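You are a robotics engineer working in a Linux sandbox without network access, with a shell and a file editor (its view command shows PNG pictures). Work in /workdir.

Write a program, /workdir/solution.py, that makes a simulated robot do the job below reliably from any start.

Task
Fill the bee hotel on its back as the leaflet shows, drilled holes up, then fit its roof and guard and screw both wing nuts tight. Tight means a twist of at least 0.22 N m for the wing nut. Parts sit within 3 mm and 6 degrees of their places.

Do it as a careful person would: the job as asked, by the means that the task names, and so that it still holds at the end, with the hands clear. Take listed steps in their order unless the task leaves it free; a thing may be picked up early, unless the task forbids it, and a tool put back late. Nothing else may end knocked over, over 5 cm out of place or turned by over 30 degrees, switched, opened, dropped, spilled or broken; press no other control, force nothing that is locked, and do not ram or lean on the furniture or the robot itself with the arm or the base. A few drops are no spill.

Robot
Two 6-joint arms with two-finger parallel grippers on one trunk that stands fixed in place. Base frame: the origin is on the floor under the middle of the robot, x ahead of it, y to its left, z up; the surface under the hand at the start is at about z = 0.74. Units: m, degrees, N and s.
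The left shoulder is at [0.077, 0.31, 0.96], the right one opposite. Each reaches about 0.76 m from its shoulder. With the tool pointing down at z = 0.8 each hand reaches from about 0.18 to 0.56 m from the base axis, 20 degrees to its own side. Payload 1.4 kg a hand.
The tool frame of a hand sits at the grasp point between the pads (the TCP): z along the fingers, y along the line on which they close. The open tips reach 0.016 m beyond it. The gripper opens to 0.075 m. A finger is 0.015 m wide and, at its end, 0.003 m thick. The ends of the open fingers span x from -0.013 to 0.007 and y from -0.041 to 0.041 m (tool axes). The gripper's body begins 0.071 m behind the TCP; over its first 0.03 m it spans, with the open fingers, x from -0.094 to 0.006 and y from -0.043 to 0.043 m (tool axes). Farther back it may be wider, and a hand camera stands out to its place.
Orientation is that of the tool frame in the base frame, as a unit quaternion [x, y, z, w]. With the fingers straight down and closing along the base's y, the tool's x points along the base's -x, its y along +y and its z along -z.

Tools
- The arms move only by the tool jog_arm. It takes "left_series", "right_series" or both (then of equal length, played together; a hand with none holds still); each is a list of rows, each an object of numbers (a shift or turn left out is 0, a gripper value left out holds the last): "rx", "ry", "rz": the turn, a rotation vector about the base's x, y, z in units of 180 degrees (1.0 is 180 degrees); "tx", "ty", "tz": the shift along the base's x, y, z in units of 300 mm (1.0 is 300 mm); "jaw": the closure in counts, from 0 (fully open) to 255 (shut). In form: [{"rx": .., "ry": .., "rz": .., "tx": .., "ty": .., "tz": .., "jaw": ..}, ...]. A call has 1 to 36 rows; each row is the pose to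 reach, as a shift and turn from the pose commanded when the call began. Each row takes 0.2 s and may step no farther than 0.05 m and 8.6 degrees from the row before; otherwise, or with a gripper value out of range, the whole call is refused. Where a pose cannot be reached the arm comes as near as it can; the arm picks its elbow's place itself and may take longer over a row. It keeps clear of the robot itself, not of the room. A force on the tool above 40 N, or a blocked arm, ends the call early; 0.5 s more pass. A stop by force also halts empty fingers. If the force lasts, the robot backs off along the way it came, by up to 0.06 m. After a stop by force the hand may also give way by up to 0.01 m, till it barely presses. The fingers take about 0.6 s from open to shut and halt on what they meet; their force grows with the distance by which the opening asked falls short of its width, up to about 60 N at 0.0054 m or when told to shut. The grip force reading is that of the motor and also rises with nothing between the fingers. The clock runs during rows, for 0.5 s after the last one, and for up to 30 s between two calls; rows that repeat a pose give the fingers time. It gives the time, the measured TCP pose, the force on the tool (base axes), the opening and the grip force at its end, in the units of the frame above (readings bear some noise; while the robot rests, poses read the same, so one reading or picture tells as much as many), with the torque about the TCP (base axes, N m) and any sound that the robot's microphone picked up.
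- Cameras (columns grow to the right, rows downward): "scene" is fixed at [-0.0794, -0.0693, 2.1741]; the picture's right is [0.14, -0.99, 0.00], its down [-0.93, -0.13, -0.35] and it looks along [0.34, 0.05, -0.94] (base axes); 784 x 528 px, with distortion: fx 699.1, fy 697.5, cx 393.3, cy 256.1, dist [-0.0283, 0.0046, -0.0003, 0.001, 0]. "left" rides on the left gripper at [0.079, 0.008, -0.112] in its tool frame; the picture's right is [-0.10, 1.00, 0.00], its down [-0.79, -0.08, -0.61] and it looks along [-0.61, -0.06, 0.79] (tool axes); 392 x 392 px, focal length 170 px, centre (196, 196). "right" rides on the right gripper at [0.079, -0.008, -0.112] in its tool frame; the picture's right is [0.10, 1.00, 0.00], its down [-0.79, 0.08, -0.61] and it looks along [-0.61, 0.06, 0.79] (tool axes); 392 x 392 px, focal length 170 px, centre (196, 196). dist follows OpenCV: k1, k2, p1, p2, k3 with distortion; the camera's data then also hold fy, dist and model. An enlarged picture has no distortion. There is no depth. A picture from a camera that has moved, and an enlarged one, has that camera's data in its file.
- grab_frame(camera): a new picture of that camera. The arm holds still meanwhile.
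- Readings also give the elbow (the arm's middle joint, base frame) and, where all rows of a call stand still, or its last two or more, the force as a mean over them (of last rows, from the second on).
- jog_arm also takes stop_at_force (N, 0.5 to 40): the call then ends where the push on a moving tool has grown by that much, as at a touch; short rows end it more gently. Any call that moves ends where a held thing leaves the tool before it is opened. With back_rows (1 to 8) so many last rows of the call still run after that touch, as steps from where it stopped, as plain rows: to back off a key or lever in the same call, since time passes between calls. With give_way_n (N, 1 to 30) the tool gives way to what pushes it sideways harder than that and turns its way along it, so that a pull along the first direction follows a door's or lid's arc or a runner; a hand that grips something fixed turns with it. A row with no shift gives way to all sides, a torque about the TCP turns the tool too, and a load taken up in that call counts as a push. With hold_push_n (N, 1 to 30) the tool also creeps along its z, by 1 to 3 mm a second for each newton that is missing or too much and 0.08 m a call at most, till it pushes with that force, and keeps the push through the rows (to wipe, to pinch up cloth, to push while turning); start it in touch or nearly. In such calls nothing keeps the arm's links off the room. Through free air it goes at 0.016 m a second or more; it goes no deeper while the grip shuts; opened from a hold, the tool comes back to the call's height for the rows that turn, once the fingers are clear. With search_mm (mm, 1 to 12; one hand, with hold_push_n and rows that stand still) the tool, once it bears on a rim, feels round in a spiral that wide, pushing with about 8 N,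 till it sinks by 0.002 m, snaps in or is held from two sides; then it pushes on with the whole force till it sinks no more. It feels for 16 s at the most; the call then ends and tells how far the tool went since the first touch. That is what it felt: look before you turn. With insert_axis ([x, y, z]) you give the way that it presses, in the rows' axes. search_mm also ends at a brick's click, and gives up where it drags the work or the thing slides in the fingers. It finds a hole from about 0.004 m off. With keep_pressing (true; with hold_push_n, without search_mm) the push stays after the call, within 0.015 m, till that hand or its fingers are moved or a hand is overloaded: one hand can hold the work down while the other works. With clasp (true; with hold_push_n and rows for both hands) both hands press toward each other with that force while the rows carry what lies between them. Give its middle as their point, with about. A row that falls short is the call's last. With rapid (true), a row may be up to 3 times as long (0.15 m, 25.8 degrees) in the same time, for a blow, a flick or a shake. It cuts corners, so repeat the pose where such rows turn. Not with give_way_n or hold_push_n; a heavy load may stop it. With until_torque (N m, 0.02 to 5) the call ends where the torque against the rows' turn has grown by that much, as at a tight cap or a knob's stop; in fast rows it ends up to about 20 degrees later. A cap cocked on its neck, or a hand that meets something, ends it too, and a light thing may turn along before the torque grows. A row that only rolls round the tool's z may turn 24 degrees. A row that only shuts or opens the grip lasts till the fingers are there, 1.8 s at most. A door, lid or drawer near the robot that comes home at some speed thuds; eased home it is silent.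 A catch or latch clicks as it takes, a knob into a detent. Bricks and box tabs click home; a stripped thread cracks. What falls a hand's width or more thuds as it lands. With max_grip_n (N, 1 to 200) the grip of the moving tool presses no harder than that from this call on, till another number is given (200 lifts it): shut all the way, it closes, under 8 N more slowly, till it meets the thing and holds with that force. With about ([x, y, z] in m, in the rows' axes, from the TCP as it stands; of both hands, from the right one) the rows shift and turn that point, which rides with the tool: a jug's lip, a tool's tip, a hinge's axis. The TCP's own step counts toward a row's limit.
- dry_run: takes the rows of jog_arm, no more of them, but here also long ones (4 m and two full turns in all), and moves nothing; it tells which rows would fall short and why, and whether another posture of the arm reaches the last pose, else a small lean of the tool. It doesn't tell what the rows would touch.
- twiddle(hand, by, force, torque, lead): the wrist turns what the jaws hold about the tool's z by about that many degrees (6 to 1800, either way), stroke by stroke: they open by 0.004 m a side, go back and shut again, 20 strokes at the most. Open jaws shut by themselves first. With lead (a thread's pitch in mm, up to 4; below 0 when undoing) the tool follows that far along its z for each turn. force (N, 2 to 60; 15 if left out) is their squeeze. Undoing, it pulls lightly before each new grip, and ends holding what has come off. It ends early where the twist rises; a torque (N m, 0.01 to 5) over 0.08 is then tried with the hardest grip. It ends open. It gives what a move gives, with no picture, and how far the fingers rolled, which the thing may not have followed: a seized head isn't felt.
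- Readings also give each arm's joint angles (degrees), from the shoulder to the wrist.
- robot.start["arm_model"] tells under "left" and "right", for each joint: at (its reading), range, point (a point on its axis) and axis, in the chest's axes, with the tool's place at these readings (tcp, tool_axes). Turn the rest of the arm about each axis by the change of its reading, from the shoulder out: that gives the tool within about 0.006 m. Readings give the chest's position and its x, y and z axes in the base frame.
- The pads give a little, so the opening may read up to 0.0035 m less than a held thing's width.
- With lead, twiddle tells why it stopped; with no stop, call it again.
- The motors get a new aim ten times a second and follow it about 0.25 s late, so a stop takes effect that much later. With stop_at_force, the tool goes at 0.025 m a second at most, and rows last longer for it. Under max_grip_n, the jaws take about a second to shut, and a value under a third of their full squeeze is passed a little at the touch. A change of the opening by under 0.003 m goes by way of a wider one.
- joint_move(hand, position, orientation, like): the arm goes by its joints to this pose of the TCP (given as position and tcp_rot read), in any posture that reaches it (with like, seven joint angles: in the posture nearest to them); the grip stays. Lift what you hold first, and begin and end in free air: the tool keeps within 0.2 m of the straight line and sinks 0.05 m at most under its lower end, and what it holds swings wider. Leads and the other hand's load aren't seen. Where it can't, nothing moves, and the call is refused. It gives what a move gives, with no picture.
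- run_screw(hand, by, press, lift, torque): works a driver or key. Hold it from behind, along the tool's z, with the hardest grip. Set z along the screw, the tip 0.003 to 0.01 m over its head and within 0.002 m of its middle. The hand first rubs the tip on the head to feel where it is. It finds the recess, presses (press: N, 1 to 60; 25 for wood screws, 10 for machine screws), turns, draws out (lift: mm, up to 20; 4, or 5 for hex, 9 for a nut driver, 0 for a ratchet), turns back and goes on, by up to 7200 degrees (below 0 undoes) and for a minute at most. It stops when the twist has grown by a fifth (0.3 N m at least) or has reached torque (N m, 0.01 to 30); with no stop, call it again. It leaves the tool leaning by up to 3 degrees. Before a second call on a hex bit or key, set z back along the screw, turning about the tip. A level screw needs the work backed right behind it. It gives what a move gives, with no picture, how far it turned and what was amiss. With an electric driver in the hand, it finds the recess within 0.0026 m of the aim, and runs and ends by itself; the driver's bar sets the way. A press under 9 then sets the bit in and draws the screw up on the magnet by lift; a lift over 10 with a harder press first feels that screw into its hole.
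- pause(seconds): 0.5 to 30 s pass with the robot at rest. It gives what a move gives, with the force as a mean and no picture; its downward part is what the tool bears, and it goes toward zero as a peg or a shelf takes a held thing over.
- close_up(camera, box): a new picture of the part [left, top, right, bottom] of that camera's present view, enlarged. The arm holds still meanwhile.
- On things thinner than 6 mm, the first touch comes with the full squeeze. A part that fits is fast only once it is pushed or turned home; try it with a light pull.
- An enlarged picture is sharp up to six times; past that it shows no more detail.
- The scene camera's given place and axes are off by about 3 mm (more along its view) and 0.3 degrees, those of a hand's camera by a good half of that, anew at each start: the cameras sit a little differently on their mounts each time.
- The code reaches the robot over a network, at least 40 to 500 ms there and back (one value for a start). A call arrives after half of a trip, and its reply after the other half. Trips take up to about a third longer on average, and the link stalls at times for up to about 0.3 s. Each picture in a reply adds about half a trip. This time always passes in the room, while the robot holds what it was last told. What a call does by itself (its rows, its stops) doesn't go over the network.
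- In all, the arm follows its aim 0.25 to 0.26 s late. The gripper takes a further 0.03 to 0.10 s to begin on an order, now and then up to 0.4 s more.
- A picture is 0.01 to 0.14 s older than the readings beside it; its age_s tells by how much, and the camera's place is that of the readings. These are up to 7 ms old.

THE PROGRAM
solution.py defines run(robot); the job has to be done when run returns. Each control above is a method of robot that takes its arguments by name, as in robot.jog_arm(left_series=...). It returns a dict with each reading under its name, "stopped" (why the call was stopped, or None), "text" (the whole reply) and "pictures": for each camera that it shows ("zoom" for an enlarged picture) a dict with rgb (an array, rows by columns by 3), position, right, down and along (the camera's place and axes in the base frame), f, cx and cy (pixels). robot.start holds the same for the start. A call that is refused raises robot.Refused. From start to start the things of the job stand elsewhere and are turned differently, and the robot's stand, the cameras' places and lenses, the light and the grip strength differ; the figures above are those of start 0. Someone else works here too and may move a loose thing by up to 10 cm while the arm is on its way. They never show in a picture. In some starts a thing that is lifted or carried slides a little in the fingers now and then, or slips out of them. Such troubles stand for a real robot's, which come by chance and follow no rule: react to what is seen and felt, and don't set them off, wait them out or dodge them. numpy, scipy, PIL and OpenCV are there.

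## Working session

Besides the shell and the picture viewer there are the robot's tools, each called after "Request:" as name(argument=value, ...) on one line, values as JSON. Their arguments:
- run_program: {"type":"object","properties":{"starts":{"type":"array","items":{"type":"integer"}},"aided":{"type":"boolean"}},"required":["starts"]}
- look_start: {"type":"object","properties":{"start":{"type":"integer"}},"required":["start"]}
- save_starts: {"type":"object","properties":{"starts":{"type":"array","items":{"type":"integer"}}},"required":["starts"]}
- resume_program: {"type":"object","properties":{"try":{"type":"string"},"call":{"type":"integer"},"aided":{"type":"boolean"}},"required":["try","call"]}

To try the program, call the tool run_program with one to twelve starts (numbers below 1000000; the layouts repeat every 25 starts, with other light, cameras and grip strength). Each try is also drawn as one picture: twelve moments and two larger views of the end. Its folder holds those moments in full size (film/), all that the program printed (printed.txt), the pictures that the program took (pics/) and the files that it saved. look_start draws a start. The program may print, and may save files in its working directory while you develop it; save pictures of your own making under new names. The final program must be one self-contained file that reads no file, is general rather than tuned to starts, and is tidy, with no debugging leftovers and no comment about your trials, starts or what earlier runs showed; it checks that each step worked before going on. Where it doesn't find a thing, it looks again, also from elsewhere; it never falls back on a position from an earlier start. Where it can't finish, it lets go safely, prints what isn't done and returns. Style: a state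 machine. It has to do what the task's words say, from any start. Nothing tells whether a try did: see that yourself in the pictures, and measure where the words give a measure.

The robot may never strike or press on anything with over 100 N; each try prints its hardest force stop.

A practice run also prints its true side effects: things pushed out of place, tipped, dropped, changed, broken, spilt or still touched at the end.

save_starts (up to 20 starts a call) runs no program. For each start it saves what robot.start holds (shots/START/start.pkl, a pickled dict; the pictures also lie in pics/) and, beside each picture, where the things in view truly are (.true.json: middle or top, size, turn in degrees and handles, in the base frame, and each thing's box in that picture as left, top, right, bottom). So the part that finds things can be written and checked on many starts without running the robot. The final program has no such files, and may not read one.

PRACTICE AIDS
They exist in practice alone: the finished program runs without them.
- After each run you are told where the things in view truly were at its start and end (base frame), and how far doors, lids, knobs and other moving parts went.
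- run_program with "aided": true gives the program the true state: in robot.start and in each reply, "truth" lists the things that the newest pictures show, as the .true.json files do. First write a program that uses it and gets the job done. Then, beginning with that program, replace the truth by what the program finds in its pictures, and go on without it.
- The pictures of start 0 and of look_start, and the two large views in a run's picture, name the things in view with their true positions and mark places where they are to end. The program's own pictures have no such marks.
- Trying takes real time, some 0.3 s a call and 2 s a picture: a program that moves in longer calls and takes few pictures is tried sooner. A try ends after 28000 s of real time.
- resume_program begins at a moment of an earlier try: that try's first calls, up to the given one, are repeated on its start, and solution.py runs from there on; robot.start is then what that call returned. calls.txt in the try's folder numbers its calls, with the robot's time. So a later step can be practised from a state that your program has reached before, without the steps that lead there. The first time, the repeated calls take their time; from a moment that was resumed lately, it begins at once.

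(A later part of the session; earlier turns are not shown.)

```bash
cd /workdir && wc -l src/*.py
```

```text
   248 src/arm.py
    56 src/calib.py
    88 src/cam.py
   214 src/find.py
   115 src/fit.py
   140 src/geom.py
   195 src/handle.py
   209 src/job.py
    62 src/kin.py
   121 src/kinds.py
    89 src/plan.py
   254 src/planner.py
   330 src/scout.py
   131 src/shape.py
   201 src/things.py
   158 src/world.py
  2611 total
## Context 8 (from 20:05): memory cut, specks fallback, exp/build.py -> final.py (copy to solution.py for validation), exp/sv.py = recorded surveys (dataset(name)), t34 = detection test
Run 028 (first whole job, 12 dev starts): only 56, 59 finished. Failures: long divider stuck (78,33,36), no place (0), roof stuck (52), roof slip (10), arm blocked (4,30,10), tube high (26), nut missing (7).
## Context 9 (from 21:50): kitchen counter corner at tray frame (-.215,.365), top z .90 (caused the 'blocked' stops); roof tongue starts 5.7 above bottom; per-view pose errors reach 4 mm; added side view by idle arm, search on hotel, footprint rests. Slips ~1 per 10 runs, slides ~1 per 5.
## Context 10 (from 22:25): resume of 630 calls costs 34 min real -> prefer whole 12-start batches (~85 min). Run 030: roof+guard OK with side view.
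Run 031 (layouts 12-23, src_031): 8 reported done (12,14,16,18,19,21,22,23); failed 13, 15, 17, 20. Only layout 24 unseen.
```

```bash
cd /workdir && cat src/job.py
```

```text
from handle import *
import enum

MOST_SETBACKS, MOST_SURVEYS, MOST_MOVES = 12, 4, 16


class State(enum.Enum):
    START = enum.auto()
    CALIBRATE = enum.auto()
    SURVEY = enum.auto()
    CHOOSE = enum.auto()
    INSPECT = enum.auto()
    PICK = enum.auto()
    CARRY = enum.auto()
    VERIFY = enum.auto()
    SCREW = enum.auto()
    SEARCH = enum.auto()
    RECOVER = enum.auto()
    FINISH = enum.auto()
    END = enum.auto()


class Job:
    """The state machine. Each state is a method of its name that does one step and gives the next state."""

    def __init__(self, robot):
        self.robot, self.world = robot, World()
        self.crew = Crew(robot, self.world)
        self.scout = Scout(self.crew)
        self.handler = Handler(self.crew, self.scout)
        self.planner = Planner(self.world, self.crew.arms)
        self.places, self.tries = list(PLACES), collections.Counter()
        self.state, self.resume = State.START, None
        self.thing = self.transfer = self.release = self.sites = self.lost = None

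    def run(self):
        while self.state is not State.END:
            try:
                self.state = getattr(self, self.state.name.lower())()
            except (Setback, self.robot.Refused) as trouble:
                self.state = self.setback(trouble)

    def spent(self, what, most):
        """Count one more try of this sort for the part that is due; True once there were too many."""
        self.tries[what] += 1
        return self.tries[what] > most

    def setback(self, trouble):
        print(f"{self.state.name.lower()}: {trouble}")
        if self.state is State.FINISH:
            return State.END
        if self.state is not State.RECOVER:
            self.resume = self.state
        arm = self.crew.active
        if isinstance(trouble, Slip):
            self.lose(arm.held()[0])
            arm.load = None
        elif self.state is State.PICK:
            self.planner.shun(self.transfer.T)
        elif self.state is State.CARRY and self.release is not None:
            self.planner.shun(self.release.T @ inv(arm.load.T) if arm.load else arm.T)
        return State.FINISH if self.spent("setbacks", MOST_SETBACKS) else State.RECOVER

    def lose(self, body):
        """The thing in work is not where it was taken to be; `body` is where it was last."""
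        self.lost = Body(body.shape, shifted(body.T, (TABLE + 0.02 - body.middle[2]) * Z))
        if self.thing.kind is CASE:
            self.world.put(self.thing, levelled(body.T, TABLE))
        else:
            self.world.forget(self.thing)
        return State.SEARCH

    def wanted(self):
        return collections.Counter(place.kind for place in self.places)

    def advance(self):
        self.places.pop(0)
        self.tries.clear()
        return State.CHOOSE if self.places else State.FINISH

    def start(self):
        for arm in self.crew.arms:
            try:
                arm.jump(arm.station(*PARK))
            except self.robot.Refused:
                self.crew.go(arm, arm.station(*PARK))
        return State.CALIBRATE

    def calibrate(self):
        self.scout.calibrate()
        return State.SURVEY

    def survey(self):
        if self.spent("surveys", MOST_SURVEYS):
            return State.FINISH
        self.scout.survey(self.wanted())
        return State.CHOOSE

    def search(self):
        if self.thing.kind is CASE:
            self.scout.search_hotel(self.crew.nearest(self.lost.middle))
        else:
            self.scout.search(self.lost, self.wanted())
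        self.lost = None
        return State.SURVEY if self.world.missing(self.wanted())[self.thing.kind] else State.CHOOSE

    def plan(self, things):
        """The next transfer toward the part that is due: of the case, of that part, or of something in the way."""
        case, self.sites = self.world.one(CASE), self.planner.better_sites()
        transfer = self.sites and self.planner.best([case], sites=self.sites)
        self.world.reserve(transfer.release.T if transfer else case.T)
        if transfer is None:
            self.sites = None
            transfer = self.planner.best(things or self.world.loose(self.places[0].kind), self.places[0])
        for _ in range(3):
            if transfer is not None and transfer.blockers:
                transfer = self.planner.best(transfer.blockers[:1])
        return transfer if transfer is not None and not transfer.blockers else None

    def choose(self):
        if self.spent("moves", MOST_MOVES):
            return State.FINISH
        large = [kind for kind in (ROOF, GUARD) if self.world.missing(self.wanted())[kind]]
        self.transfer = None if large else self.plan(None)
        if self.transfer is None:
            return State.SURVEY
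        self.thing = self.transfer.thing
        return State.INSPECT

    def inspect(self):
        if self.thing.kind is CASE:
            self.scout.search_hotel(self.transfer.arm)
        elif not self.scout.inspect(self.transfer.arm, self.thing):
            return self.lose(self.thing)
        self.transfer = self.plan([self.thing] if self.thing.kind is self.places[0].kind else None)
        return State.PICK if self.transfer is not None and self.transfer.thing is self.thing else State.CHOOSE

    def pick(self):
        if not self.handler.approach(self.transfer):
            self.planner.shun(self.transfer.T)
            return State.CHOOSE
        self.handler.grasp(self.transfer)
        return State.CARRY

    def carry(self):
        arm, self.release = self.crew.active, None
        if self.spent("carries", 2 * MOST_MOVES):
            return State.FINISH
        due = self.thing.kind is self.places[0].kind and self.sites is None
        options = self.planner.options(arm, self.thing, self.places[0] if due else None, self.sites)
        release = self.planner.release(arm, self.thing, inv(arm.load.T), arm.load.width, options)
        if release.T is None:
            raise Setback(f"there is no place for the {self.thing.kind.name}")
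        self.release = release
        if release.place is None:
            return State.CHOOSE if self.handler.set_down(arm, release) else State.CARRY
        return State.VERIFY if self.handler.insert(arm, release) else State.CARRY

    def verify(self):
        arm, part = self.crew.active, self.thing
        if part.kind is NUT:
            return State.SCREW
        seen = self.scout.check_seat(arm, part)
        if seen is None:
            return self.lose(part)
        if seen.middle[2] - part.middle[2] > SEATED:
            part.T, part.seat = seen.T, None
            raise Setback(f"the {part.kind.name} is not right down")
        return self.advance()

    def screw(self):
        return self.advance() if self.handler.screw(self.thing) else self.lose(self.thing)

    def recover(self):
        """Free the hand and draw it up, then take up the work again."""
        arm = self.crew.active
        if arm is not None:
            if arm.load is None:
                arm.open(min(arm.gap + RELEASE_GAP, FULL_GAP))
            else:
                arm.shut(arm.load.thing.kind.squeeze)
            up = rise(arm, arm.q, arm.outline(), UNSEEN_TOP + 0.02)
            arm.play(arm.timed([arm.command(q) for q in up], 0.25))
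            if arm.load is not None:
                return State.CARRY
        if self.lost is not None:
            return State.SEARCH
        return self.resume if self.resume in (State.START, State.CALIBRATE, State.SURVEY, State.SCREW) else State.CHOOSE

    def finish(self):
        """Report what is left to do, put down what is still in the hand, and clear the table of the arms."""
        left = ", ".join(f"{count} x {kind.name}" for kind, count in self.wanted().items())
        print(f"Not done: {left}." if left else "The bee hotel is filled, and its roof, guard and nuts are on.")
        arm = self.crew.active
        if arm is not None and arm.load is not None:
            thing = arm.load.thing
            options = self.planner.options(arm, thing, None, self.sites)
            release = self.planner.release(arm, thing, inv(arm.load.T), arm.load.width, options)
            if release.T is None or not self.handler.set_down(arm, release):
                arm.glide(arm.T, shifted(arm.T, (TABLE - arm.held()[0].corners[:, 2].min()) * Z), 0.03)
                self.handler.let_go(arm, min(arm.gap + RELEASE_GAP, FULL_GAP), HOVER)
        elif arm is not None:
            arm.open(min(arm.gap + RELEASE_GAP, FULL_GAP))
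        self.crew.park()
        return State.END


def run(robot):
    Job(robot).run()
```

```bash
cd /workdir && cat src/handle.py
```

```text
from scout import *

SHAKE_ROOM, STEP, PAST, PRESS = 0.012, 0.022, 0.004, 0.007
SEARCH_RADII, SEARCH_BEARING = (0.005, 0.0075, 0.006), 1.3
LIGHT_GRIP = 5
NUT_GRIP, NUT_GAP, PITCH = 0.019, 0.046, 0.001
SEAT_TWIST, FINAL_TWIST, TIGHT = 0.15, 0.7, 0.42


class Handler:
    """The moves by which things are picked up, fitted, set down and screwed."""

    def __init__(self, crew, scout):
        self.crew, self.world, self.scout = crew, crew.world, scout

    def hover(self, arm, T, thing, gap):
        """A pose above the grip at T from which the open fingers can slide onto the thing."""
        spheres = arm.spheres(gap)
        lift = thing.corners[:, 2].max() + SHAKE_ROOM - lowest(T, spheres[spheres[:, 2] > 0])
        ways = [(share, (1 - share) * way_out(T) - share * T[:3, 2]) for share in (0, 0.4, 0.8)]
        options = [(share + 60 * abs(more), shifted(T, way / way[2] * (lift + more)))
                   for share, way in ways for more in (0, 0.01, 0.02, -0.008)]
        poses = np.array([hand for _, hand in options])
        costs = self.world.crowding(poses, spheres, self.world.without(), thing)[0] + [cost for cost, _ in options]
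        costs[joint_margin(arm.joints(poses)) < 1.5] = np.inf
        if not np.isfinite(costs).any():
            raise Setback(f"the {thing.kind.name} can't be approached")
        return poses[np.argmin(costs)]

    def approach(self, transfer):
        """Bring the open fingers around the thing; False if it is no longer there."""
        arm, thing = transfer.arm, transfer.thing
        for _ in range(3):
            planned = transfer.T
            above = self.hover(arm, planned, thing, transfer.gap)
            if norm(difference(above, arm.T)) > 0.05 or arm is not self.crew.active or abs(arm.gap - transfer.gap) > 0.002:
                self.crew.go(arm, arm.joints(above), gap=transfer.gap)
            arm.settle(above, 0.003)
            if not self.scout.glance(arm, thing):
                return False
            if norm((transfer.T - planned)[:3, 3]) < 0.004:
                break
        arm.glide(transfer.T @ inv(planned) @ above, transfer.T, 0.045)
        return True

    def grasp(self, transfer):
        """Shut the fingers and lift the thing clear of its pegs. A skewed pinch is light until the thing is free to turn."""
        arm, thing, grip = transfer.arm, transfer.thing, transfer.grip
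        skewed = not np.allclose(transfer.hand, grip.T)
        arm.shut(LIGHT_GRIP + 6 * thing.kind.weight if skewed else thing.kind.squeeze)
        if not -0.0045 < arm.gap - grip.width < (0.016 if skewed else 0.003):
            raise Setback(f"the fingers missed the {thing.kind.name}")
        miss = difference(inv(arm.T) @ thing.T @ transfer.frame, inv(transfer.hand))
        spin = turn(Y, math.degrees(miss[4]))
        point = apply(inv(arm.T) @ thing.T @ transfer.frame, transfer.hand[:3, 3]) * (1, 0, 1)
        self.world.take(thing)
        arm.take(Load(thing, pose(spin, point) @ inv(grip.T), grip.width))
        arm.glide(arm.T, shifted(arm.T, 0.028 * Z), 0.03 if skewed else 0.05, rest=False)
        if skewed:
            arm.shut(thing.kind.squeeze)

    def let_go(self, arm, gap, lift, seat=None):
        """Hand the weight over, open without springing aside, and draw the fingers off."""
        thing, arm.load.weight = arm.load.thing, 0.0
        arm.push(0)
        thing.seat = seat
        self.world.put(thing, arm.held()[0].T if seat is None else self.world.one(CASE).T @ seat)
        arm.open(gap)
        arm.glide(arm.T, shifted(arm.T, lift * way_out(arm.T)), 0.05, rest=False)

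    def lower(self, arm, place, line, top, goal):
        """Lower the load along a line of tool poses, feeling for the way in where it catches; False if it stays stuck."""
        def height():
            return goal + (arm.T - line(goal))[2, 3]

        level, searches, stuck = top, 0, top
        while level > goal:
            mark = max([goal - PAST, level - STEP] + [catch - PRESS for catch in place.catches if catch - PRESS < level - 0.001])
            arm.glide(line(min(level, height())), line(mark), 0.025, rest=False)
            caught = [catch for catch in place.catches if mark < catch and abs(height() - catch) < 0.003]
            searches *= height() > stuck - 0.0045
            if not caught and height() < max(mark + PRESS, goal + 0.003):
                level = mark
            elif searches and height() < min(goal + 0.012, place.catches[-1] - 0.005):
                break
            elif searches < len(SEARCH_RADII):
                level = stuck = height()
                arm.wiggle(line(level), SEARCH_RADII[searches], SEARCH_BEARING)
                searches += 1
            else:
                arm.push(0)
                arm.glide(arm.T, line(top), 0.03, rest=False)
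                return False
        return True

    def insert(self, arm, release):
        """Steer the load over its place by sight and lower it; False if it or the case has moved and a new plan is due."""
        place, load, case = release.place, arm.load, self.world.one(CASE)
        top = place.entry + LOOK_HEIGHT
        goal = apply(inv(case.T) @ release.T, load.thing.shape.middle)[2] - apply(place.T, load.thing.shape.middle)[2]
        seat = shifted(inv(case.T) @ release.T, -goal * Z)

        def line(height):
            return case.T @ shifted(seat, height * Z) @ inv(load.T)

        planned = line(top)
        high = max(height for height in top + vec(0, 0.01, 0.02) if height == top or joint_margin(arm.joints(line(height))) > 2)
        self.crew.go(arm, arm.joints(line(high)), STILL)
        foot = load.thing.shape.corners[load.thing.shape.corners[:, 2] < 0.005]
        for attempt in range(3):
            if not self.scout.see_hotel(arm):
                self.scout.search_hotel(arm)
                return False
            if not attempt or self.scout.see_load(arm):
                self.scout.see_load(arm, self.scout.side_views(arm))
            change = difference(line(top), planned)
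            if norm(change[:3]) > 0.015 or norm(change[3:]) > 0.07:
                return False
            error = np.linalg.norm((apply(arm.T @ load.T, foot) - apply(case.T @ seat, foot))[:, :2], axis=1).max()
            if attempt and error < 0.8 * place.play or attempt == 2:
                break
            arm.settle(line(top), 0.01, 1)
        if not self.lower(arm, place, line, top, goal):
            load.misfits += 1
            raise Setback(f"the {place.kind.name} did not go in")
        self.let_go(arm, release.gap, min(0.045, top - goal + 0.02), seat)
        return True

    def set_down(self, arm, release):
        """Set the load down on the table; False if it has moved in the fingers and a new plan is due."""
        load, planned = arm.load, release.T @ inv(arm.load.T)
        self.crew.go(arm, arm.joints(shifted(planned, (HOVER - 0.005) * Z)))
        arm.settle(shifted(planned, (HOVER - 0.01) * Z), 0.004)
        self.scout.see_load(arm)
        goal = release.T @ inv(load.T)
        if norm(difference(goal, planned)[3:]) > 0.12 or joint_margin(arm.joints(goal)) < 1:
            return False
        arm.glide(shifted(goal, (HOVER - 0.01) * Z), shifted(goal, -PAST * Z), 0.025)
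        self.let_go(arm, release.gap, HOVER - 0.005)
        self.world.move(load.thing, shifted(release.T, (load.thing.T - release.T)[:3, 3] * (1, 1, 0)))
        return True

    def tighten(self, arm):
        """Press the hotel down and twist with the wrist; True once the nut holds against it, False if it turns on."""
        clockwise = MIRROR[arm.side]
        arm.shut(60)
        arm.push(8)
        for count in range(25):
            arm.push(15, FINAL_TWIST)
            twist = clockwise * (arm.aim - arm.sag - arm.q)[5] * STIFFNESS[5]
            if twist > TIGHT or clockwise * arm.q[5] > 100 or count > 5 and twist < SEAT_TWIST:
                break
        arm.push(8)
        arm.push(0)
        return twist > TIGHT

    def screw(self, nut):
        """Run a nut down its stud by half turns, then tighten it; False if it isn't on the stud."""
        arm = min(self.crew.arms, key=lambda arm: norm((nut.middle - ARM_BASE[arm.side])[:2]))

        def hand(roll, height):
            return pose(tool_axes(heading(nut.middle - ARM_BASE[arm.side]), 0, -roll), nut.T[:3, 3] + (NUT_GRIP + height) * Z)

        def rolled(start, end, height, step):
            return arm.led([hand(roll, height) for roll in np.linspace(start, end, math.ceil(abs(end - start) / step) + 1)])

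        self.crew.go(arm, arm.joints(hand(0, 0.036)), STILL, NUT_GAP)
        if not self.scout.see_hotel(arm):
            self.scout.search_hotel(arm)
            raise Setback("the case has been moved")
        seen = self.scout.see_part(arm, nut, (0.001, 0.005), range(0, 180, 15))
        if seen.quality < 0.42:
            return False
        height = float(np.clip((seen.T - nut.T)[2, 3], 0, 0.006))
        roll = wrap(heading(nut.middle - ARM_BASE[arm.side]) - heading(seen.T[:, 0]) + 12, 180) - 12
        arm.settle(hand(roll, 0.036), 0.002)
        self.scout.see_hotel(arm)
        arm.glide(hand(roll, 0.036), hand(roll, height), 0.04)
        for _ in range(22):
            arm.shut(NUT.squeeze)
            if abs(arm.gap - 0.0135) > 0.003:
                raise Setback("the fingers missed the wing nut")
            end = 90
            if not arm.play(rolled(roll, end, height - 0.003, 7.5), until_torque=SEAT_TWIST):
                if self.tighten(arm):
                    arm.open(0.03)
                    arm.glide(arm.T, shifted(arm.T, 0.035 * Z), 0.05, rest=False)
                    return True
                end = wrap(heading(nut.middle - ARM_BASE[arm.side]) - heading(-arm.T[:, 0]))
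            height, roll = max(height - PITCH * (end - roll) / 360, 0), end - 180 if end > 75 else end
            arm.open(NUT_GAP)
            if roll != end:
                arm.play(rolled(end, roll, height + 0.001, 20), rapid=True)
                arm.play([arm.aim] * 2)
        raise Setback("the wing nut does not get tight")
```

```bash
cd /workdir && cat src/scout.py
```

```text
from calib import *
from planner import *

PARK, STILL = (0.22, 60, 0, 1.12), 6
CASE_STATIONS = [(0.32, -35, 5, 1.08), (0.34, -25, 20, 1.1), (0.28, -50, 12, 1.1)]
CALIBRATION_VIEWS = [(0.27, 15, -25, -60), (0.3, 35, -20, 45), (0.26, 10, 0, 0), (0.32, 40, 0, 0), (0.3, 35, 20, -45),
                     (0.27, 15, 25, 60)]
SURVEY_STATIONS = ([(0.15, azimuth, 10, 1.09) for azimuth in (40, 5, -30, -62)]
                   + [(0.31, azimuth, 10, 1.07) for azimuth in (-50, -20, 10, 35)]
                   + [(0.39, azimuth, 27, 1.04) for azimuth in (15, -10, -35)])
TILES = [(0, 0, 196, 196), (98, 0, 294, 196), (196, 0, 392, 196)]
SIGHTS = np.array([Z] + [turn(Z, way) @ turn(Y, slant) @ Z for slant in (18, 35, 50) for way in range(0, 360, 30)])
HOTEL_LEVELS = tuple(TABLE + vec(FLOOR, PEG_TOP, RIM - 0.001, RIM + GUARD_PLATE))
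PLAUSIBLE, SEATED = 0.5, 0.003


class Crew:
    """The two arms, of which one works while the other is parked, or comes over as a helper to look."""

    def __init__(self, robot, world):
        self.world, self.arms = world, [Arm(robot, side) for side in ARM_BASE]
        self.active = self.helper = None

    def idle(self):
        return next(arm for arm in self.arms if arm is not self.active)

    def busy(self):
        """The working hand and its load, as things in the other arm's way."""
        return [Thing(WRIST, self.active.T), *(Thing(self.active.load.thing.kind, body.T) for body in self.active.held())]

    def send(self, arm, q, rest=0, gap=None):
        way = self.world.route(arm, q, gap, self.busy() if arm is self.helper else ())
        if way is None:
            raise Setback("there is no free way for the arm")
        arm.travel(way, rest, gap)

    def summon(self, q):
        self.helper = self.idle()
        self.send(self.helper, q, STILL)

    def dismiss(self):
        if self.helper is not None:
            self.send(self.helper, self.helper.station(*PARK))
        self.helper = None

    def nearest(self, point):
        return min(self.arms, key=lambda arm: norm(point - ARM_BASE[arm.side]) - 0.05 * (arm is self.active))

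    def go(self, arm, q, rest=0, gap=None):
        self.dismiss()
        if self.active is not arm:
            self.park()
        self.active = arm
        self.send(arm, q, rest, gap)

    def park(self):
        if self.active is not None:
            self.go(self.active, self.active.station(*PARK))
        self.active = None


def viewpoints(world, arm, body, distance, count, axis=None, more=()):
    """Joint angles from which the camera sees the body well, each from another side; the first looks along the axis."""
    azimuth = heading(body.middle - ARM_BASE[arm.side])
    turns = np.array([turn(turn(Z, azimuth) @ X, side) @ tool_axes(azimuth, lean, roll)
                      for lean in range(0, 61, 10) for side in (-25, 0, 25) for roll in (-50, 0, 50)])
    right, down, along = np.moveaxis(-SIGHTS @ turns @ arm.camera[:3, :3], -1, 0)
    which, sight = np.nonzero((np.abs(right) < 0.45 * along) & (np.abs(down + 0.58 * along) < 0.22 * along))
    which, sight, further = np.tile(which, 4), np.tile(sight, 4), np.repeat([0, 0.04, 0.09, 0.16], len(which))
    eyes = body.middle + SIGHTS[sight] * (distance + further)[:, None]
    hands = shifted(np.array([pose(R) for R in turns])[which], eyes - turns[which] @ arm.camera[:3, 3])
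    q, probes = arm.joints(hands), apply(body.T, some(body.shape.points, 24))
    others = [other for other in (*world.solids(), *more) if other is not body]
    hidden = np.array([np.any([other.hides(body.middle + distance * way, probes, 0) for other in others
                               if norm(other.middle - body.middle) < other.shape.radius + 0.1] or [probes[:, 0] < 0], 0).mean()
                       for way in SIGHTS])
    cost = 14 * further + 5 * hidden[sight] + excess(-joint_margin(q), -10, 6) + np.abs(q - arm.q).max(1) / 90
    cost[(joint_margin(q) < 3) | (lowest(hands, arm.spheres()) < UNSEEN_TOP + 0.012)] = np.inf
    usable = np.flatnonzero(np.isfinite(cost))
    if len(usable):
        cost[usable[gaps(hands[usable], arm.spheres()[::3], [*world.without(), *more]).min(1) < 0.025]] = np.inf
    chosen, wish = [], 0 if axis is None else 12 * (1 - np.abs(SIGHTS[sight] @ axis))
    while len(chosen) < count and np.isfinite(cost).any():
        best = np.argmin(cost + (0 if chosen else wish))
        if more and world.route(arm, q[best], more=more) is None:
            cost[sight == sight[best]] = np.inf
            continue
        chosen.append(q[best])
        cost += 40 * (SIGHTS[sight] @ SIGHTS[sight[best]] - math.cos(math.radians(36))).clip(0)
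    return chosen


def case_in(view, expected=()):
    """The empty case, wherever the picture shows it in the middle of the table; the arm may still be uncalibrated."""
    def fitted(guess):
        prior = spread(0.02, 0.012, 3, 5)
        return fit_edges([view], CASE.shape, guess, prior, 0.004, start=fit_edges([view], CASE.shape, guess, prior, 0.009).T)

    suggested = Finder([view], vec(0.15, -0.35), vec(0.8, 0.35), 0.004).suggestions(CASE, [], 4)
    guesses = [*expected, *(T @ pose(turn(Z, yaw)) for _, T in suggested for yaw in range(0, 360, 90))]
    best = Fit(CASE.shape, np.eye(4))
    for _ in range(3):
        best = max([best, *map(fitted, guesses)], key=lambda fit: fit.quality)
        if best.quality > 0.76:
            break
        guesses = [best.T @ pose(turn(Z, yaw), 0.014 * way) for yaw in (0, 180) for way in (0 * X, X, -X, Y, -Y, Z, -Z)]
    return fit_edges([view], CASE.shape, best.T, spread(0.02, 0.02, 5, 5), 0.002)


def shows_holes(view, thing, height):
    """Whether the thing's end face at this height has small dark spots."""
    x, y = np.meshgrid(*[np.arange(-0.025, 0.025, 0.001)] * 2)
    pixels = view.project(apply(thing.T, np.stack([x, y, 0 * x + height], -1))).astype(np.float32)
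    face = cv2.remap(view.rgb.mean(2).astype(np.float32), pixels, None, cv2.INTER_LINEAR) + 3
    inside = thing.shape.distance(np.stack([x.ravel(), y.ravel(), np.full(x.size, LENGTH / 2)], 1)) < -0.003
    return (face < 0.7 * cv2.morphologyEx(face, cv2.MORPH_CLOSE, np.ones((11, 11)))).ravel()[inside].mean() > 0.04


class Scout:
    """Takes the pictures and keeps the world up to date with them."""

    def __init__(self, crew):
        self.crew, self.world, self.surveys, self.dismissed = crew, crew.world, 0, []

    def sightings(self, arm):
        for station in CASE_STATIONS:
            self.crew.go(arm, arm.station(*station), STILL)
            first = case_in(arm.look())
            if first.quality > PLAUSIBLE:
                break
        else:
            raise Setback("the case is not in sight")
        found, case = [], Body(CASE.shape, first.T)
        for aspect in CALIBRATION_VIEWS:
            q = viewpoint(arm, case.middle, *aspect)
            if q is not None:
                self.crew.go(arm, q, STILL)
                view = arm.look(case.middle, 0.3)
                fit = case_in(view, [case.T])
                if fit.quality > 0.68:
                    found.append(Sighting(arm, view, fit))
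                    case.T = calibrate(found)[0]
        return found

    def calibrate(self):
        """Learn both arms' errors from pictures of the case."""
        found = [sighting for arm in self.crew.arms for sighting in self.sightings(arm)]
        found = max(([s for s in found if s.case[:3, 0] @ one.case[:3, 0] > 0.97] for one in found), key=len, default=[])
        case, misfits = calibrate(found) if found else (None, [])
        if any(sum(s.arm is arm and misfit < 2.5 for s, misfit in zip(found, misfits)) < 4 for arm in self.crew.arms):
            raise Setback("the pictures of the case disagree")
        self.world.things.append(Thing(CASE, case))

    def survey(self, wanted):
        """Look over the whole table, each time from other places, and find the fixtures and the loose things anew."""
        world, views = self.world, []
        self.dismissed = self.dismissed if self.surveys % 2 else []
        change = vec(0.02, 7, 0, -0.015) * (0, 1, -1)[self.surveys % 3]
        self.surveys += 1
        for arm in sorted(self.crew.arms, key=lambda arm: arm is not self.crew.active):
            for station in SURVEY_STATIONS:
                self.crew.go(arm, arm.station(*(station + change)), STILL, FULL_GAP)
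                views += [arm.crop(tile) for tile in TILES]
        finder = Finder(views)
        world.things = [thing for thing in world.things if thing.kind in FIXED] + world.hotel()
        self.find_hotel(finder)
        for kind in (BENCH, LEAFLET, BOARD):
            if world.one(kind) is None:
                found = finder.sole(kind, world.known())
                if found is None or found.quality < 0.25:
                    raise Setback(f"the {kind.name} is not in sight")
                world.things += [found, Thing(COUNTER, levelled(found.T, TABLE))] if kind is BENCH else [found]
        self.gather(finder, wanted)

    def gather(self, finder, wanted):
        """Add the missing things that the pictures show on the table or the hotel, then look closely at other specks."""
        world, middle = self.world, self.world.one(CASE).middle[:2]
        self.add(finder, wanted)
        if world.missing(wanted) and len(world.hotel()) > 1:
            self.add(Finder(finder.views, middle - 0.13, middle + 0.13), wanted, HOTEL_LEVELS)
        looks = 2 + sum(world.missing(wanted).values())
        for point in finder.specks(world.known()) if world.missing(wanted) else ():
            explained = any(thing.distance(point[None])[0] < 0.0085 for thing in world.known())
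            explained |= any(norm((point - speck)[:2]) < 0.015 for speck in self.dismissed)
            if looks and world.missing(wanted) and not explained:
                looks, count = looks - 1, len(world.things)
                self.add(self.pictures(self.crew.nearest(point), Body(NUT.shape, pose(p=point)), 3, 0.13), wanted)
                self.dismissed += [point] * (len(world.things) == count)

    def add(self, finder, wanted, supports=(TABLE, TRAY)):
        """Add what the pictures show of the things that are still missing."""
        world = self.world
        for kind in (GUARD, ROOF):
            found = finder.sole(kind, world.known(), 8) if world.missing(wanted)[kind] and TABLE in supports else None
            if found is not None and found.quality > 0.4:
                world.things.append(found)
        small = {kind: count for kind, count in world.missing(wanted).items() if kind not in (GUARD, ROOF)}
        world.things += finder.small(small, world.known(), supports)

    def pictures(self, arm, body, count, size, axis=None):
        views = []
        for q in viewpoints(self.world, arm, body, 0.165 + 0.4 * size, count, axis):
            self.crew.go(arm, q, STILL)
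            views.append(arm.look(body.middle, size))
        return Finder(views, body.middle[:2] - size / 2, body.middle[:2] + size / 2)

    def search(self, body, wanted):
        """Look for the missing things around the place where one was last."""
        self.gather(self.pictures(self.crew.nearest(body.middle), body, 4, 2 * body.shape.radius + 0.25), wanted)

    def inspect(self, arm, thing):
        """Look closely at a loose thing, and at which end is drilled; False if it isn't there."""
        axis = thing.T[:3, 2].copy()
        finder = self.pictures(arm, thing, 2, 2 * thing.shape.radius + 0.05, axis if abs(axis[2]) < 0.5 else None)
        found = finder.again(thing, self.world.known(thing))
        if found.quality < PLAUSIBLE:
            return False
        thing.T = found.T
        if thing.kind in DRILLED:
            facing = [unit(view.eye - thing.middle) @ thing.T[:3, 2] for view in finder.views]
            k = np.argmax(np.abs(facing))
            if abs(facing[k]) < 0.35:
                raise Setback(f"no end of the {thing.kind.name} was in view")
            if shows_holes(finder.views[k], thing, LENGTH * (facing[k] > 0)) != (facing[k] > 0):
                thing.T = thing.T @ END_OVER_END
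        return True

    def find_hotel(self, finder):
        landmark = self.world.landmark()
        found = finder.again(landmark, self.world.known(*self.world.hotel()), self.world.hotel())
        if found.quality > 0.4:
            self.world.move(landmark, found.T)
        return found.quality > 0.4

    def search_hotel(self, arm):
        if not self.find_hotel(self.pictures(arm, self.world.landmark(), 3, 0.45)):
            raise Setback("the case is not in sight")

    def glance(self, arm, thing):
        """Correct a loose thing's pose from where the hand is; False if it isn't there."""
        view, others = arm.look(thing.middle, 2 * thing.shape.radius + 0.03), self.world.solids(thing)
        prior = spread(0.005, 0.0012, 0.8, 4, pivot=thing.middle - thing.T[:3, 3])
        fit = fit_edges([view], thing.shape, thing.T, prior, 0.002, others, sweep(view, thing, others, 0.008))
        if fit.quality > PLAUSIBLE:
            self.world.move(thing, fit.T)
        return fit.quality > PLAUSIBLE

    def hotel_in(self, view, more):
        landmark = self.world.landmark()
        guess, others = Body(landmark.shape, levelled(landmark.T, landmark.support)), self.world.solids(landmark) + more
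        prior, start = spread(0.008, 0.003, 0.6, 2), sweep(view, guess, others, 0.012)
        for reach in (0.004, 0.002):
            fit = fit_edges([view], guess.shape, guess.T, prior, reach, others, start)
            start = fit.T
        return fit

    def see_hotel(self, arm):
        """Correct the hotel's pose from where the hand is; False if it isn't there."""
        landmark = self.world.landmark()
        fit = self.hotel_in(arm.look(landmark.middle, 0.25), arm.held())
        if fit.quality > PLAUSIBLE:
            self.world.move(landmark, fit.T)
        return fit.quality > PLAUSIBLE

    def side_views(self, arm):
        """The other arm's picture of the load over the hotel, if it gets one. The hotel in it tells where it was taken."""
        crew, landmark, busy = self.crew, self.world.landmark(), self.crew.busy()
        helper, views = crew.idle(), []
        for q in viewpoints(self.world, helper, busy[-1], 0.25, 1, arm.T[:3, 1], busy):
            try:
                crew.summon(q)
            except Setback as trouble:
                print(f"no view from the side: {trouble}")
                break
            view = helper.look((landmark.middle + 2 * busy[-1].middle) / 3, 0.26)
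            fit = self.hotel_in(view, [arm.body, busy[-1]])
            view.T = landmark.T @ inv(fit.T) @ view.T
            views += [view] * (fit.quality > PLAUSIBLE)
        crew.dismiss()
        return views

    def see_load(self, arm, beside=()):
        """Measure how the load lies in the fingers; True if it has slid.

        The hand's own camera sees a slide poorly: without a view from the side it has to fit clearly better."""
        load, body = arm.load, arm.held()[0]
        views, others = [arm.look(body.middle, 2.3 * body.shape.radius + 0.01), *beside], self.world.solids() + [arm.body]
        pivot, slack = -arm.T[:3, :3] @ load.gripped[:3, 3], [0] + [0.001] * len(beside)

        def fitted(hold, give):
            skew = 0.6 * len(views)
            prior = spread((0.001 * give, 0.0015), 0.001 * give, (skew, 0.7 * give * len(views)), skew, arm.T[:3, :3], pivot)
            fit = fit_edges(views, body.shape, arm.T @ hold, prior, 0.002 + 0.001 * give, others, slack=slack)
            return fit_edges(views, body.shape, arm.T @ hold, prior, 0.0015, others, fit.T, slack)

        down = arm.T[:3, :3].T @ -Z * (1, 0, 1)
        still = fitted(load.gripped, 1)
        slid = max((fitted(pose(turn(Y, tilt), depth * down) @ load.gripped, 3) for depth in (0, 0.005, 0.01)
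                    for tilt in (0, -7, 7, -14, 14)[:5 if beside else 3]), key=lambda fit: fit.quality)
        margin = 0.01 if beside else 0.2 if load.thing.kind in DIVIDERS else 0.07
        best = slid if slid.quality > max(still.quality + margin, PLAUSIBLE) else still
        load.T = inv(arm.T) @ best.T
        if beside and best.quality > PLAUSIBLE:
            load.gripped = load.T
        return best is slid

    def see_part(self, arm, part, heights, spins=(0,)):
        """The best match for a fitted part at or above its seat."""
        view, others = arm.look(part.middle, 2.3 * part.shape.radius + 0.02), self.world.solids(part)
        prior = spread(0.001, 0.003, 1.5, 1 if len(spins) == 1 else 8)
        fits = [fit_edges([view], part.shape, shifted(part.T, height * Z) @ pose(turn(Z, spin)), prior, 0.002, others)
                for height in heights for spin in spins]
        return max(fits, key=lambda fit: fit.quality - 4 * abs(fit.middle[2] - part.middle[2]))

    def check_seat(self, arm, part):
        """A fitted part as it is seen, None if it isn't. Only if it doesn't seem seated are other sides looked at."""
        found = []
        for q in [None, *viewpoints(self.world, arm, part, 0.2 + part.shape.radius, 2)]:
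            if q is None:
                arm.play([arm.aim] * 3)
            else:
                self.crew.go(arm, q, STILL)
            if not self.see_hotel(arm):
                continue
            seen = self.see_part(arm, part, (0, 0.005, 0.01, 0.015, 0.02, 0.026))
            if seen.quality > 0.9 * PLAUSIBLE:
                if seen.middle[2] - part.middle[2] <= SEATED:
                    return seen
                found.append(seen)
        return max(found, key=lambda fit: fit.quality, default=None)
```

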